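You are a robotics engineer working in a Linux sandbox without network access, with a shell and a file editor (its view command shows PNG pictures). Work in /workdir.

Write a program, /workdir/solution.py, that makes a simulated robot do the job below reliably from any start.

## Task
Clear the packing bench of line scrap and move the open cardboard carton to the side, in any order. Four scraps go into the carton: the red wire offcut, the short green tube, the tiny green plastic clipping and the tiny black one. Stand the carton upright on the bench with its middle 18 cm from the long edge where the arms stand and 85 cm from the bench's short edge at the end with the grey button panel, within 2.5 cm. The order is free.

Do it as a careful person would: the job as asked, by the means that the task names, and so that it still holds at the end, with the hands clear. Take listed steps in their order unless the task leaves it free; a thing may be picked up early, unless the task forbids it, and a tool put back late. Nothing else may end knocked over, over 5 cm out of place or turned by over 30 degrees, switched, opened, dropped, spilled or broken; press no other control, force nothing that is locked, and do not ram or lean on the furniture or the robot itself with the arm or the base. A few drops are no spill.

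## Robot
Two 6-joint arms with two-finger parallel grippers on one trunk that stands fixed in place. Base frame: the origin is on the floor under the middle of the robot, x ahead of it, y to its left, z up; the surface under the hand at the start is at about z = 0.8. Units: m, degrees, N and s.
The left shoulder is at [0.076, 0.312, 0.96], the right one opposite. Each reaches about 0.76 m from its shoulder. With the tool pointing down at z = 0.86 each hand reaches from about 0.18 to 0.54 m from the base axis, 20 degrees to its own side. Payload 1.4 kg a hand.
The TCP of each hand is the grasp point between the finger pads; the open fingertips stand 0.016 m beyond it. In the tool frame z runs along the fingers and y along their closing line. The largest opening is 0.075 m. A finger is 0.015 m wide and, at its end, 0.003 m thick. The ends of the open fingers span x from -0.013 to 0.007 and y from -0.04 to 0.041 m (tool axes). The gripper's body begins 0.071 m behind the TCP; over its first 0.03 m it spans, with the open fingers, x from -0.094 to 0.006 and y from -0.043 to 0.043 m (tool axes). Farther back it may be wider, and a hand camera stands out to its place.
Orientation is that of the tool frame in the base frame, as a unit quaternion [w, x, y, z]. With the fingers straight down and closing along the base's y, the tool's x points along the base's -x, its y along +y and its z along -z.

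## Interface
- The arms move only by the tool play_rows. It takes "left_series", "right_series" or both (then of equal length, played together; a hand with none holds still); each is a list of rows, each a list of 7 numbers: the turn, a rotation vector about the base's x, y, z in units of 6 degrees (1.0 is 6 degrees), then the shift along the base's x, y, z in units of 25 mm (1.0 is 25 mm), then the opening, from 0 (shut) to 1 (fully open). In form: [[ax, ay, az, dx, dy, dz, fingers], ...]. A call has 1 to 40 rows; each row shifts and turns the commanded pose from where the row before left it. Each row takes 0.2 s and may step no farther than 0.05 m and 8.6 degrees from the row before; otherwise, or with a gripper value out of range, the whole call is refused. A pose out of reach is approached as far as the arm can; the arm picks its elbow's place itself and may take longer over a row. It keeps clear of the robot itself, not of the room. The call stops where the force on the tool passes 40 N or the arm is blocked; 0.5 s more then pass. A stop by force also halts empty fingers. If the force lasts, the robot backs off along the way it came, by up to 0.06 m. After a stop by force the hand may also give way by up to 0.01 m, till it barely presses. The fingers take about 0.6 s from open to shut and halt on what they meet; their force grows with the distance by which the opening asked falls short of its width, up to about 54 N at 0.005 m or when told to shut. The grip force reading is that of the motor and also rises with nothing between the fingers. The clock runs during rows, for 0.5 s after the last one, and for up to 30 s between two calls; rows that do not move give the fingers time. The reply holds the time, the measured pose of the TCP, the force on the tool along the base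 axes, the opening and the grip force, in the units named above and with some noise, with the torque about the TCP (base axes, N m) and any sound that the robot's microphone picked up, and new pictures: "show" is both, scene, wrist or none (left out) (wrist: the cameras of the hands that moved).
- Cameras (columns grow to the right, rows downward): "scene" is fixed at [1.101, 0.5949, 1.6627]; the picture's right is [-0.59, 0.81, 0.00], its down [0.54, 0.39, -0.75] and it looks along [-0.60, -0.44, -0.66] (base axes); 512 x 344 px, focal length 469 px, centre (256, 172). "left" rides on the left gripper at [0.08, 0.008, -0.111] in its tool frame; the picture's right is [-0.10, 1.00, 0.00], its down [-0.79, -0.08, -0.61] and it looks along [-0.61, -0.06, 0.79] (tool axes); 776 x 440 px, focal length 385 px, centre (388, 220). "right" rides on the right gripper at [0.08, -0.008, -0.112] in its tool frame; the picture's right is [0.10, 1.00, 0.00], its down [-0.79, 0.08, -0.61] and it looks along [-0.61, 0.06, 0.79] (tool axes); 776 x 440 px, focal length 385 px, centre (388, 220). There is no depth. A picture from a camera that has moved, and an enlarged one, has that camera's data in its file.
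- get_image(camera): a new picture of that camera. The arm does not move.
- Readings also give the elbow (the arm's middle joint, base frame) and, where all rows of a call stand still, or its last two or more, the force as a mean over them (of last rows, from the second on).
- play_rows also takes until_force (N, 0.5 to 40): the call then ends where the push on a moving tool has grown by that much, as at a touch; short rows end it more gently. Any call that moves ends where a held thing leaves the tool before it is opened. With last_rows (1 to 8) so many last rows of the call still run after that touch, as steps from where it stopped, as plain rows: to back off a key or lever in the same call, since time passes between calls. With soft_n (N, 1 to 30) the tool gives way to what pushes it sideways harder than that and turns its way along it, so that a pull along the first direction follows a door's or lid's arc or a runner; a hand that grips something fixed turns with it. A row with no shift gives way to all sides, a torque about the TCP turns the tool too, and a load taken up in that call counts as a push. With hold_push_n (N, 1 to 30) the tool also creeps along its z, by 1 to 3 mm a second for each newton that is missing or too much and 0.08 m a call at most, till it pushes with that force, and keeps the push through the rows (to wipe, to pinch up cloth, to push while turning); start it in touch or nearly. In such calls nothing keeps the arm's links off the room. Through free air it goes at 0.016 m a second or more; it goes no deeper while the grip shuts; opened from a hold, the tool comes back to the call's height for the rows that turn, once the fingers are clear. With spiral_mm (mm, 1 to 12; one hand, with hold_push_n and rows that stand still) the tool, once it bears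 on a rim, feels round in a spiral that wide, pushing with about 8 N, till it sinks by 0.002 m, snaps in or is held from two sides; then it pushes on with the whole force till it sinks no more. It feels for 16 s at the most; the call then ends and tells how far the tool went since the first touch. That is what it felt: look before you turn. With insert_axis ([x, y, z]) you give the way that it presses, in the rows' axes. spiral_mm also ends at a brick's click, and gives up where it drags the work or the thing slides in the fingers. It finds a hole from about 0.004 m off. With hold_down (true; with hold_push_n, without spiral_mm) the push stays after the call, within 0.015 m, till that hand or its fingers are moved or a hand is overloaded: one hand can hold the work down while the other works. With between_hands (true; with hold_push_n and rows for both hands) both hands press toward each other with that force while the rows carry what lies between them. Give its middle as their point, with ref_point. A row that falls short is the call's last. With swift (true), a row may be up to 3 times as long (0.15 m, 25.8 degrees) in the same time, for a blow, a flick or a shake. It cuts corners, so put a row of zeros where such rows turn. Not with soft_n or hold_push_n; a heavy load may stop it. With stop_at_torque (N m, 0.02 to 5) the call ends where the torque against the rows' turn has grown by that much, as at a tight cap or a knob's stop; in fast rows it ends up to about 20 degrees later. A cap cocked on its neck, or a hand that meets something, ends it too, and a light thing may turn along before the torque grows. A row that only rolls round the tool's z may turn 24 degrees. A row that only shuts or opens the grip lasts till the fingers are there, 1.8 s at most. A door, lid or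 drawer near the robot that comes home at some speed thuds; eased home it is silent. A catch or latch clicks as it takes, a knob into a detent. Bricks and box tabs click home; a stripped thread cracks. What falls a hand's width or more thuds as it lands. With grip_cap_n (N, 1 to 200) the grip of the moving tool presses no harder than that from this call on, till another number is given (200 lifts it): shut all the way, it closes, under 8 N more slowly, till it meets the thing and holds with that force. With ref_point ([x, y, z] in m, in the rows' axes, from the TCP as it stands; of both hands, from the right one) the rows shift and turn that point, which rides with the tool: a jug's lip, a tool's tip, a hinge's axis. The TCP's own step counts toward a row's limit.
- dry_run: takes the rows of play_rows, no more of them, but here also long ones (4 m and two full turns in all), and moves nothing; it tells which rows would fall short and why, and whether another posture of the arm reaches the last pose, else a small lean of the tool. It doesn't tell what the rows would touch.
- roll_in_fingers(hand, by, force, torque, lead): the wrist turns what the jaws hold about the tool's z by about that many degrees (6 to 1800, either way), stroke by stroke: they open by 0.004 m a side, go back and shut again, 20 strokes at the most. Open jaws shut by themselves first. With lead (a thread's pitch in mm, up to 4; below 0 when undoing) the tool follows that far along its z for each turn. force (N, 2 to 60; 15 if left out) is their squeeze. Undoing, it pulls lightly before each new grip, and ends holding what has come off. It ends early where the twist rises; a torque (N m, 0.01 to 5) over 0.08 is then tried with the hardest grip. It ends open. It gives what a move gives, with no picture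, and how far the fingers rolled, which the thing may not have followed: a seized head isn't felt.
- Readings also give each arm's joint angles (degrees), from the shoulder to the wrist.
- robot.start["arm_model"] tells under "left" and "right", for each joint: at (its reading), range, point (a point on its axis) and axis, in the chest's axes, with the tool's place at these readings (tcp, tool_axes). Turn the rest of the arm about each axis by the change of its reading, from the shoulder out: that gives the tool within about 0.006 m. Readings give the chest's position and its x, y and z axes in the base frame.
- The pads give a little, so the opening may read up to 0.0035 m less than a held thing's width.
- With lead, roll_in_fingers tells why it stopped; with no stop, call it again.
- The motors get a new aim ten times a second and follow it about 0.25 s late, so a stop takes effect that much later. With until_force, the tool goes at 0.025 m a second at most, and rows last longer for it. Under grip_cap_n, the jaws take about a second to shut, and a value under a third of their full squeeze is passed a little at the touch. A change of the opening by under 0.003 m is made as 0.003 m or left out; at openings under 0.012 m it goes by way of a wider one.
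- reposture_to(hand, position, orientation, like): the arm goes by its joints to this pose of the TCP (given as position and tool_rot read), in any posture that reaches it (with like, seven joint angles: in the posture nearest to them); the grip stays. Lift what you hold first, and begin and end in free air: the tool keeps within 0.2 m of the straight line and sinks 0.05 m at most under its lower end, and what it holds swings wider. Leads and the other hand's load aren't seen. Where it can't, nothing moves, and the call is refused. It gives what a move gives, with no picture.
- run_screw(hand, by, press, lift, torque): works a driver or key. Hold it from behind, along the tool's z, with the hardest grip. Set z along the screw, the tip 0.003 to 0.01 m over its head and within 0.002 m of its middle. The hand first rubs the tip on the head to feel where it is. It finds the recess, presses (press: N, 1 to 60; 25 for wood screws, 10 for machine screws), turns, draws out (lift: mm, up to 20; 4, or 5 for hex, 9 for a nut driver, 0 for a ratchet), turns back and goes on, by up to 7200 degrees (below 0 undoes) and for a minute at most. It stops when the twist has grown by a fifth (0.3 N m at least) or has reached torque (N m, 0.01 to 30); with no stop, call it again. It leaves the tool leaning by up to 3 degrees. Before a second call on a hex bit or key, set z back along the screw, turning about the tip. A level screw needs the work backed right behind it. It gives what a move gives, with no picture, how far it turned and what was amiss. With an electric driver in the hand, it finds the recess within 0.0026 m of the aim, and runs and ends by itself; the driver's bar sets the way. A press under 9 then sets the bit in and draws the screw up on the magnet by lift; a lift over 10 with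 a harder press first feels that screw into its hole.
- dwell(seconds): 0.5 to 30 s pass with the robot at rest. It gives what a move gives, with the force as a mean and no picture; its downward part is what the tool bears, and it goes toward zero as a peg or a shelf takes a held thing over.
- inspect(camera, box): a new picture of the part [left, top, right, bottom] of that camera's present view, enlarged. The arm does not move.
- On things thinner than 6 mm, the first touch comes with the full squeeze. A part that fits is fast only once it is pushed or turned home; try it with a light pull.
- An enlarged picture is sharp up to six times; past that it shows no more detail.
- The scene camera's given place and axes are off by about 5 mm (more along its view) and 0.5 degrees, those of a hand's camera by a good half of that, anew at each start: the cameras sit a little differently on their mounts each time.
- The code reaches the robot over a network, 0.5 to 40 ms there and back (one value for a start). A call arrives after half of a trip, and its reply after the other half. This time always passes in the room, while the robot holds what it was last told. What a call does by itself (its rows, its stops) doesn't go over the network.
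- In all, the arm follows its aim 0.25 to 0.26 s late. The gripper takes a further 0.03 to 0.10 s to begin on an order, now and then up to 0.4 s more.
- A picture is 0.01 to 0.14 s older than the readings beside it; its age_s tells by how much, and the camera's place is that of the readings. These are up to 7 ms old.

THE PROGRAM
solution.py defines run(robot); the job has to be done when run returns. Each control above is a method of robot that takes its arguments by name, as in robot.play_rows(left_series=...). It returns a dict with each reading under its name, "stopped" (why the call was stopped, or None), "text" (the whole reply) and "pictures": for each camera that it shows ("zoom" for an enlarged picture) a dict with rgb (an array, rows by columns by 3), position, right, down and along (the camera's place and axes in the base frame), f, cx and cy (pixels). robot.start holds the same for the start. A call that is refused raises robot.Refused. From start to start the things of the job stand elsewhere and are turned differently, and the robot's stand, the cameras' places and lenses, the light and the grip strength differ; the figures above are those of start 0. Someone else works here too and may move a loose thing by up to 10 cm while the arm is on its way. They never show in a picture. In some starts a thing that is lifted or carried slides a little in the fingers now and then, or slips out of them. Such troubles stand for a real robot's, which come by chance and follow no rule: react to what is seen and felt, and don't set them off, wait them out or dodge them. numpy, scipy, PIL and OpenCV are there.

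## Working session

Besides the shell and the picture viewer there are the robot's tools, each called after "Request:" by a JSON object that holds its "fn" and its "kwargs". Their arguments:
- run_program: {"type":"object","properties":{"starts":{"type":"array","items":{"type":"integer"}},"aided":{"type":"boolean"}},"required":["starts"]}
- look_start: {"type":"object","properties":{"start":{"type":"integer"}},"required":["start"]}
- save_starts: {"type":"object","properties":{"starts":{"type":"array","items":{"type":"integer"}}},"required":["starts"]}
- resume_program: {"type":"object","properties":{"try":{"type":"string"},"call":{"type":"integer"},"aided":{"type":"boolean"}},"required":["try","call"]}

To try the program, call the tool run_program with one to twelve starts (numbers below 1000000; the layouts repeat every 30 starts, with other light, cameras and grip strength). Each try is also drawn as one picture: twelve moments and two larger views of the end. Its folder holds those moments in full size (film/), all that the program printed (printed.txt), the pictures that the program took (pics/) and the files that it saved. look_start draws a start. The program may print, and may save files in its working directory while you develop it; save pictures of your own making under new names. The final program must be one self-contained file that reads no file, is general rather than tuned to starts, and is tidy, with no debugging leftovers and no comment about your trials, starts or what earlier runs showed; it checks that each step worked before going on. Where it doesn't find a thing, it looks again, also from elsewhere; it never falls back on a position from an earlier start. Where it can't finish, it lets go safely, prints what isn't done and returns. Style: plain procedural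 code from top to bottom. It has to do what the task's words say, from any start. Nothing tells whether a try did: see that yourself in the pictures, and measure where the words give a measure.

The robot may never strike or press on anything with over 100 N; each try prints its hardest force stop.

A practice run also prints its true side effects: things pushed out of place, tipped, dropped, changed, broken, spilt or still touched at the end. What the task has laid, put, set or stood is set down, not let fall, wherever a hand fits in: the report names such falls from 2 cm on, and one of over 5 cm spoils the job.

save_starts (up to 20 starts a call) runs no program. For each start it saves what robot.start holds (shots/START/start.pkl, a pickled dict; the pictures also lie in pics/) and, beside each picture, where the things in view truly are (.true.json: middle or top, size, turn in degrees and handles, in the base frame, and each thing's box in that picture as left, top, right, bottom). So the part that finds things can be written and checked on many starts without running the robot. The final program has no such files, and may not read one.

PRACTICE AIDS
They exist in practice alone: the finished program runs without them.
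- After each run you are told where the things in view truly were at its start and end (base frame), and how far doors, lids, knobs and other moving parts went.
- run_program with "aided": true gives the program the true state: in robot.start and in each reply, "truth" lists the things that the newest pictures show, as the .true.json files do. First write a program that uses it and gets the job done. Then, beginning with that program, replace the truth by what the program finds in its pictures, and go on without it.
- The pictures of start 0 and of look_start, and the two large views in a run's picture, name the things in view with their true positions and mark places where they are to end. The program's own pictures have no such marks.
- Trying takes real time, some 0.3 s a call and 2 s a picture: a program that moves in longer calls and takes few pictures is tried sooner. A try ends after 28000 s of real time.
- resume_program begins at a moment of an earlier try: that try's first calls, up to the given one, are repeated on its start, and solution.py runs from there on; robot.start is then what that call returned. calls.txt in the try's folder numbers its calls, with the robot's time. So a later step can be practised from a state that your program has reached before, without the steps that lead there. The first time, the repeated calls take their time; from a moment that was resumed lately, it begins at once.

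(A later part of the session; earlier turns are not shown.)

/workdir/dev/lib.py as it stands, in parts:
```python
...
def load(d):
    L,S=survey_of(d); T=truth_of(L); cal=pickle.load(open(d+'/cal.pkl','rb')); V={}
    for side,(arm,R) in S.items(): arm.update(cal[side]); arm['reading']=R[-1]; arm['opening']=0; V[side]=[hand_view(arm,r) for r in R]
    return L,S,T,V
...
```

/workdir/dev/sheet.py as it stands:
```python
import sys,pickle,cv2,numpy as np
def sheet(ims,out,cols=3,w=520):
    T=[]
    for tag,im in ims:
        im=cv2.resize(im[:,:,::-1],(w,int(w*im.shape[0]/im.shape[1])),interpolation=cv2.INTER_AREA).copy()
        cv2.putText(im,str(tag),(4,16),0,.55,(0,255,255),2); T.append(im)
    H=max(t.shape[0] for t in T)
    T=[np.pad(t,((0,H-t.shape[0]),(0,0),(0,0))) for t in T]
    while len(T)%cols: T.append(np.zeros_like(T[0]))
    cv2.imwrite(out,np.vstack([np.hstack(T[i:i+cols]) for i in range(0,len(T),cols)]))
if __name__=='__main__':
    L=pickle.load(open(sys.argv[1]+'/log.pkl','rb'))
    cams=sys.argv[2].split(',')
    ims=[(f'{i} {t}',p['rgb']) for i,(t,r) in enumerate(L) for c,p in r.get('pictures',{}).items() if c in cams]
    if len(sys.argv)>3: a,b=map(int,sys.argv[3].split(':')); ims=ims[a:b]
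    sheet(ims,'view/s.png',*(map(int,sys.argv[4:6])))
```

```bash
cd /workdir && sed -n "74,82p" runs/020_start4052/calls.txt | awk '{printf "%s:%.1f%s ", $1, $2-p, ($4=="get_image"?"G":""); p=$2}'; echo
cat > dev/t43.py <<'E'
# width and grip after each lift, by scrap; and stopped calls
exec(open('/workdir/dev/lib.py').read())
from collections import defaultdict
D=defaultdict(list)
for d in sorted(sum((glob.glob(p) for p in sys.argv[1:]),[])):
    try: L=pickle.load(open(d+'/log.pkl','rb'))
    except Exception: continue
    k=0
    for j,(t,r) in enumerate(L[1:],1):
        if r.get('stopped'): print(d[5:],j,t[-40:],r['stopped'][:100], 'dt %.1f'%(r['clock']-L[j-1][1]['clock']))
        if t.endswith('pick_up/move') and L[j-1][0].endswith('set_fingers'):
            s=[k for k in r['kw'] if k.endswith('series')][0][:-7]
            D[s].append((r[s+'_gripper_width']*1e3,r[s+'_finger_force']))
for s,v in D.items():
    v=np.array(v); print(s,len(v),np.sort(v[:,0]).round(1),np.percentile(v[:,1],[0,50,100]))
E
python3 dev/t43.py 'runs/01[0-9]*'
```

```text
74:167.7 75:3.5 76:3.0 77:3.0 78:2.8 79:2.5 80:3.0 81:4.7 82:0.0G 
010_start2 39 pack_scrap/pick_up/move stopped in row 6 (left hand): the held thing left the tool; the commanded pose is now the measured o dt 1.9
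010_start2 56 pack_scrap/put_in_carton/come_above/move stopped in row 13 (left hand): the held thing left the tool; the commanded pose is now the measured  dt 3.4
010_start27 125 pack_scrap/put_in_carton/come_above/move stopped in row 8 (right hand): the held thing left the tool; the commanded pose is now the measured  dt 2.6
011_start27 104 pack_scrap/put_in_carton/come_above/move stopped in row 5 (right hand): the held thing left the tool; the commanded pose is now the measured  dt 1.5
012_start32 89 do_job/pack_scrap/pick_up/move stopped in row 6 (left hand): the held thing left the tool; the commanded pose is now the measured o dt 2.1
013_start58 71 do_job/pack_scrap/pick_up/move stopped in row 7 (left hand): the held thing left the tool; the commanded pose is now the measured o dt 2.3
013_start62 107 pack_scrap/put_in_carton/come_above/move stopped in row 7 (right hand): the held thing left the tool; the commanded pose is now the measured  dt 2.1
left 119 [0.  0.  0.  6.4 6.4 6.4 6.4 6.4 6.4 6.4 6.5 6.5 6.5 6.5 6.5 6.5 6.5 6.5 6.5 6.5 6.5 6.5 6.6 6.6 6.6 6.6 6.6 6.6 6.6 6.6 6.6 6.6 6.6 6.6 6.6 6.6 6.6 6.6 6.6 6.6 6.6 6.6 6.7 6.7 6.7 6.7 6.7 6.7 6.7
 6.7 6.7 6.7 6.7 6.7 6.7 6.7 6.7 6.7 6.7 6.7 6.8 6.8 8.7 8.7 8.8 8.8 8.8 8.8 8.8 8.8 8.8 8.8 8.8 8.8 8.8 8.8 8.8 8.8 8.8 8.9 8.9 8.9 8.9 8.9 8.9 8.9 8.9 8.9 8.9 8.9 8.9 8.9 8.9 8.9 8.9 9.  9.  9.
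 9.  9.  9.  9.  9.  9.  9.  9.  9.  9.  9.  9.  9.  9.  9.  9.  9.  9.  9.  9.1 9.2] [ 0.  35.8 54. ]
right 117 [5.7 6.2 6.2 6.4 6.4 6.4 6.4 6.4 6.4 6.4 6.4 6.5 6.5 6.5 6.5 6.5 6.5 6.5 6.5 6.5 6.5 6.5 6.5 6.5 6.5 6.5 6.5 6.6 6.6 6.6 6.6 6.6 6.6 6.6 6.6 6.6 6.6 6.6 6.6 6.6 6.6 6.6 6.6 6.6 6.6 6.6 6.6 6.7 6.7
 6.7 6.7 6.7 6.7 6.7 6.7 6.7 6.7 6.8 6.8 8.7 8.8 8.8 8.8 8.8 8.8 8.8 8.8 8.8 8.8 8.8 8.8 8.8 8.8 8.8 8.8 8.8 8.9 8.9 8.9 8.9 8.9 8.9 8.9 8.9 8.9 8.9 8.9 8.9 8.9 8.9 8.9 8.9 9.  9.  9.  9.  9.  9.
 9.  9.  9.  9.  9.  9.  9.  9.  9.  9.  9.  9.  9.  9.  9.  9.  9.  9.  9.1] [27.8 36.6 54.2]
```

View /workdir/runs/024_start5328/film.png

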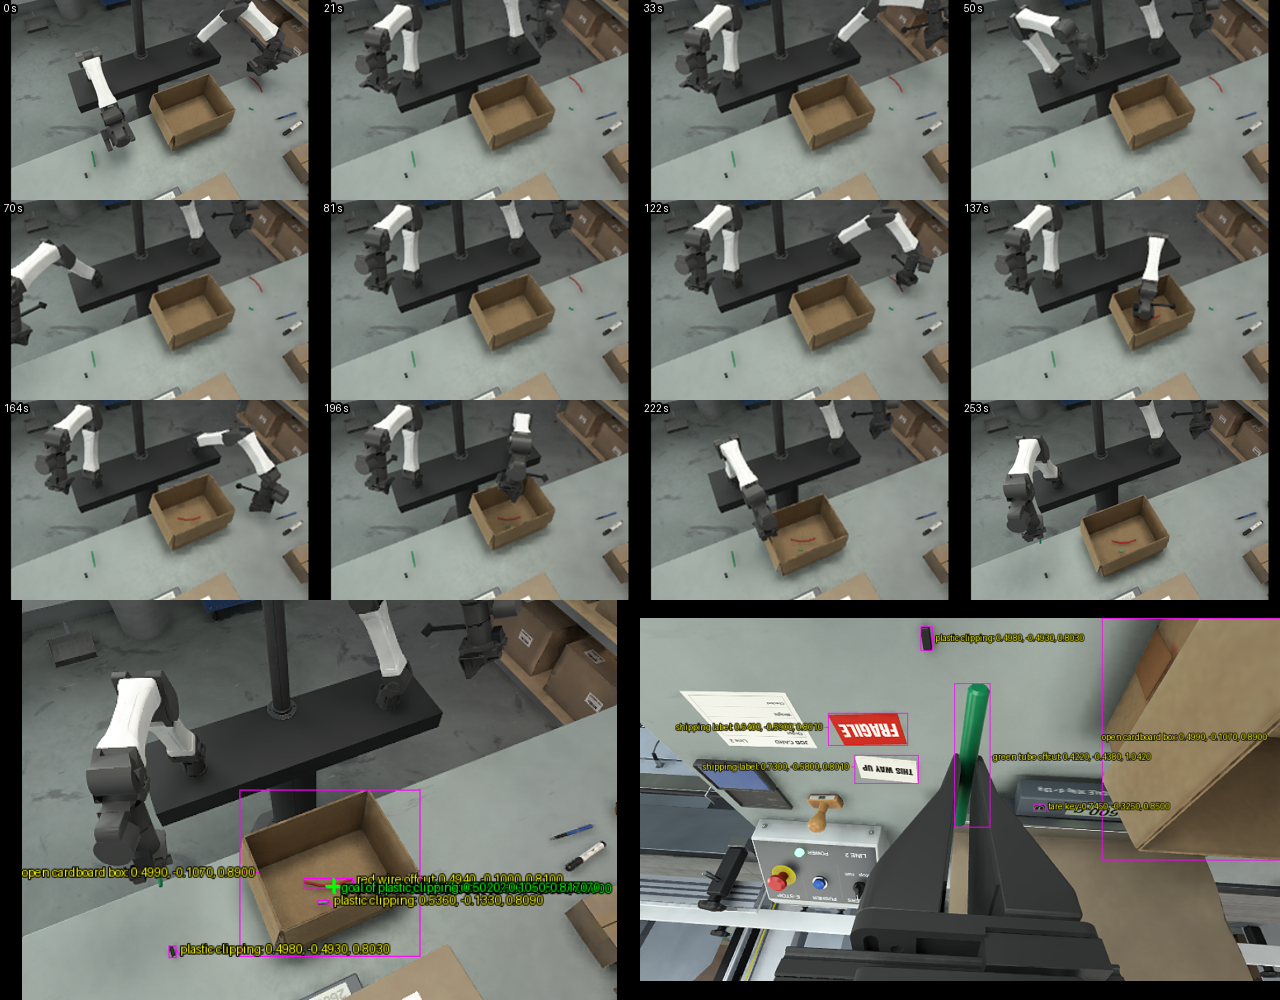

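```bash
cd /workdir && cmp solution.py runs/023_start6384/solution.py && cmp solution.py runs/020_start4015/solution.py && echo "identical to the file that was tried"; wc -l solution.py; grep -nE "open\(|pickle|truth|harness|TODO|debug|time\.sleep" solution.py; grep -n "print(" solution.py; grep -nE "^\s*#" solution.py | grep -v -- "-----"; python3 -c "import ast;ast.parse(open('solution.py').read());print('parses')"
```

```text
identical to the file that was tried
1186 solution.py
1184:        print("Not done: " + "; ".join(undone) + ".")
1186:        print("Done: the four scraps lie in the carton, and the carton stands at its place.")
22:# The areas (middle, half size) that are searched. The button panel's end of the bench is on the robot's right.
31:# The carton's foot, the hem of its folded-down flaps and its rim: how far out from the rim, how high.
47:# In the tool frame: the hand's middle, its camera, and a line of sight that passes the fingers.
54:# The six of the seven joint readings that move.
60:# Raised poses (swing, reach, lean, spin, tilt) from which a hand sees its side of the bench.
230:        # Above the carton nothing holds the hand back, so a large lag there means that the command is miscounted.
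962:        # The hands' views tell the scene camera's error only if the carton has stood still meanwhile.
995:    # A hand that stays too high stands on the rim, not astride the wall.
1048:    # Glare can hide a scrap from close by, so it is enough that a second search has found it at the same spot.
1057:    # Tilted fingers rise off the bench as they shut, so the hand has to sink by as much.
parses
```

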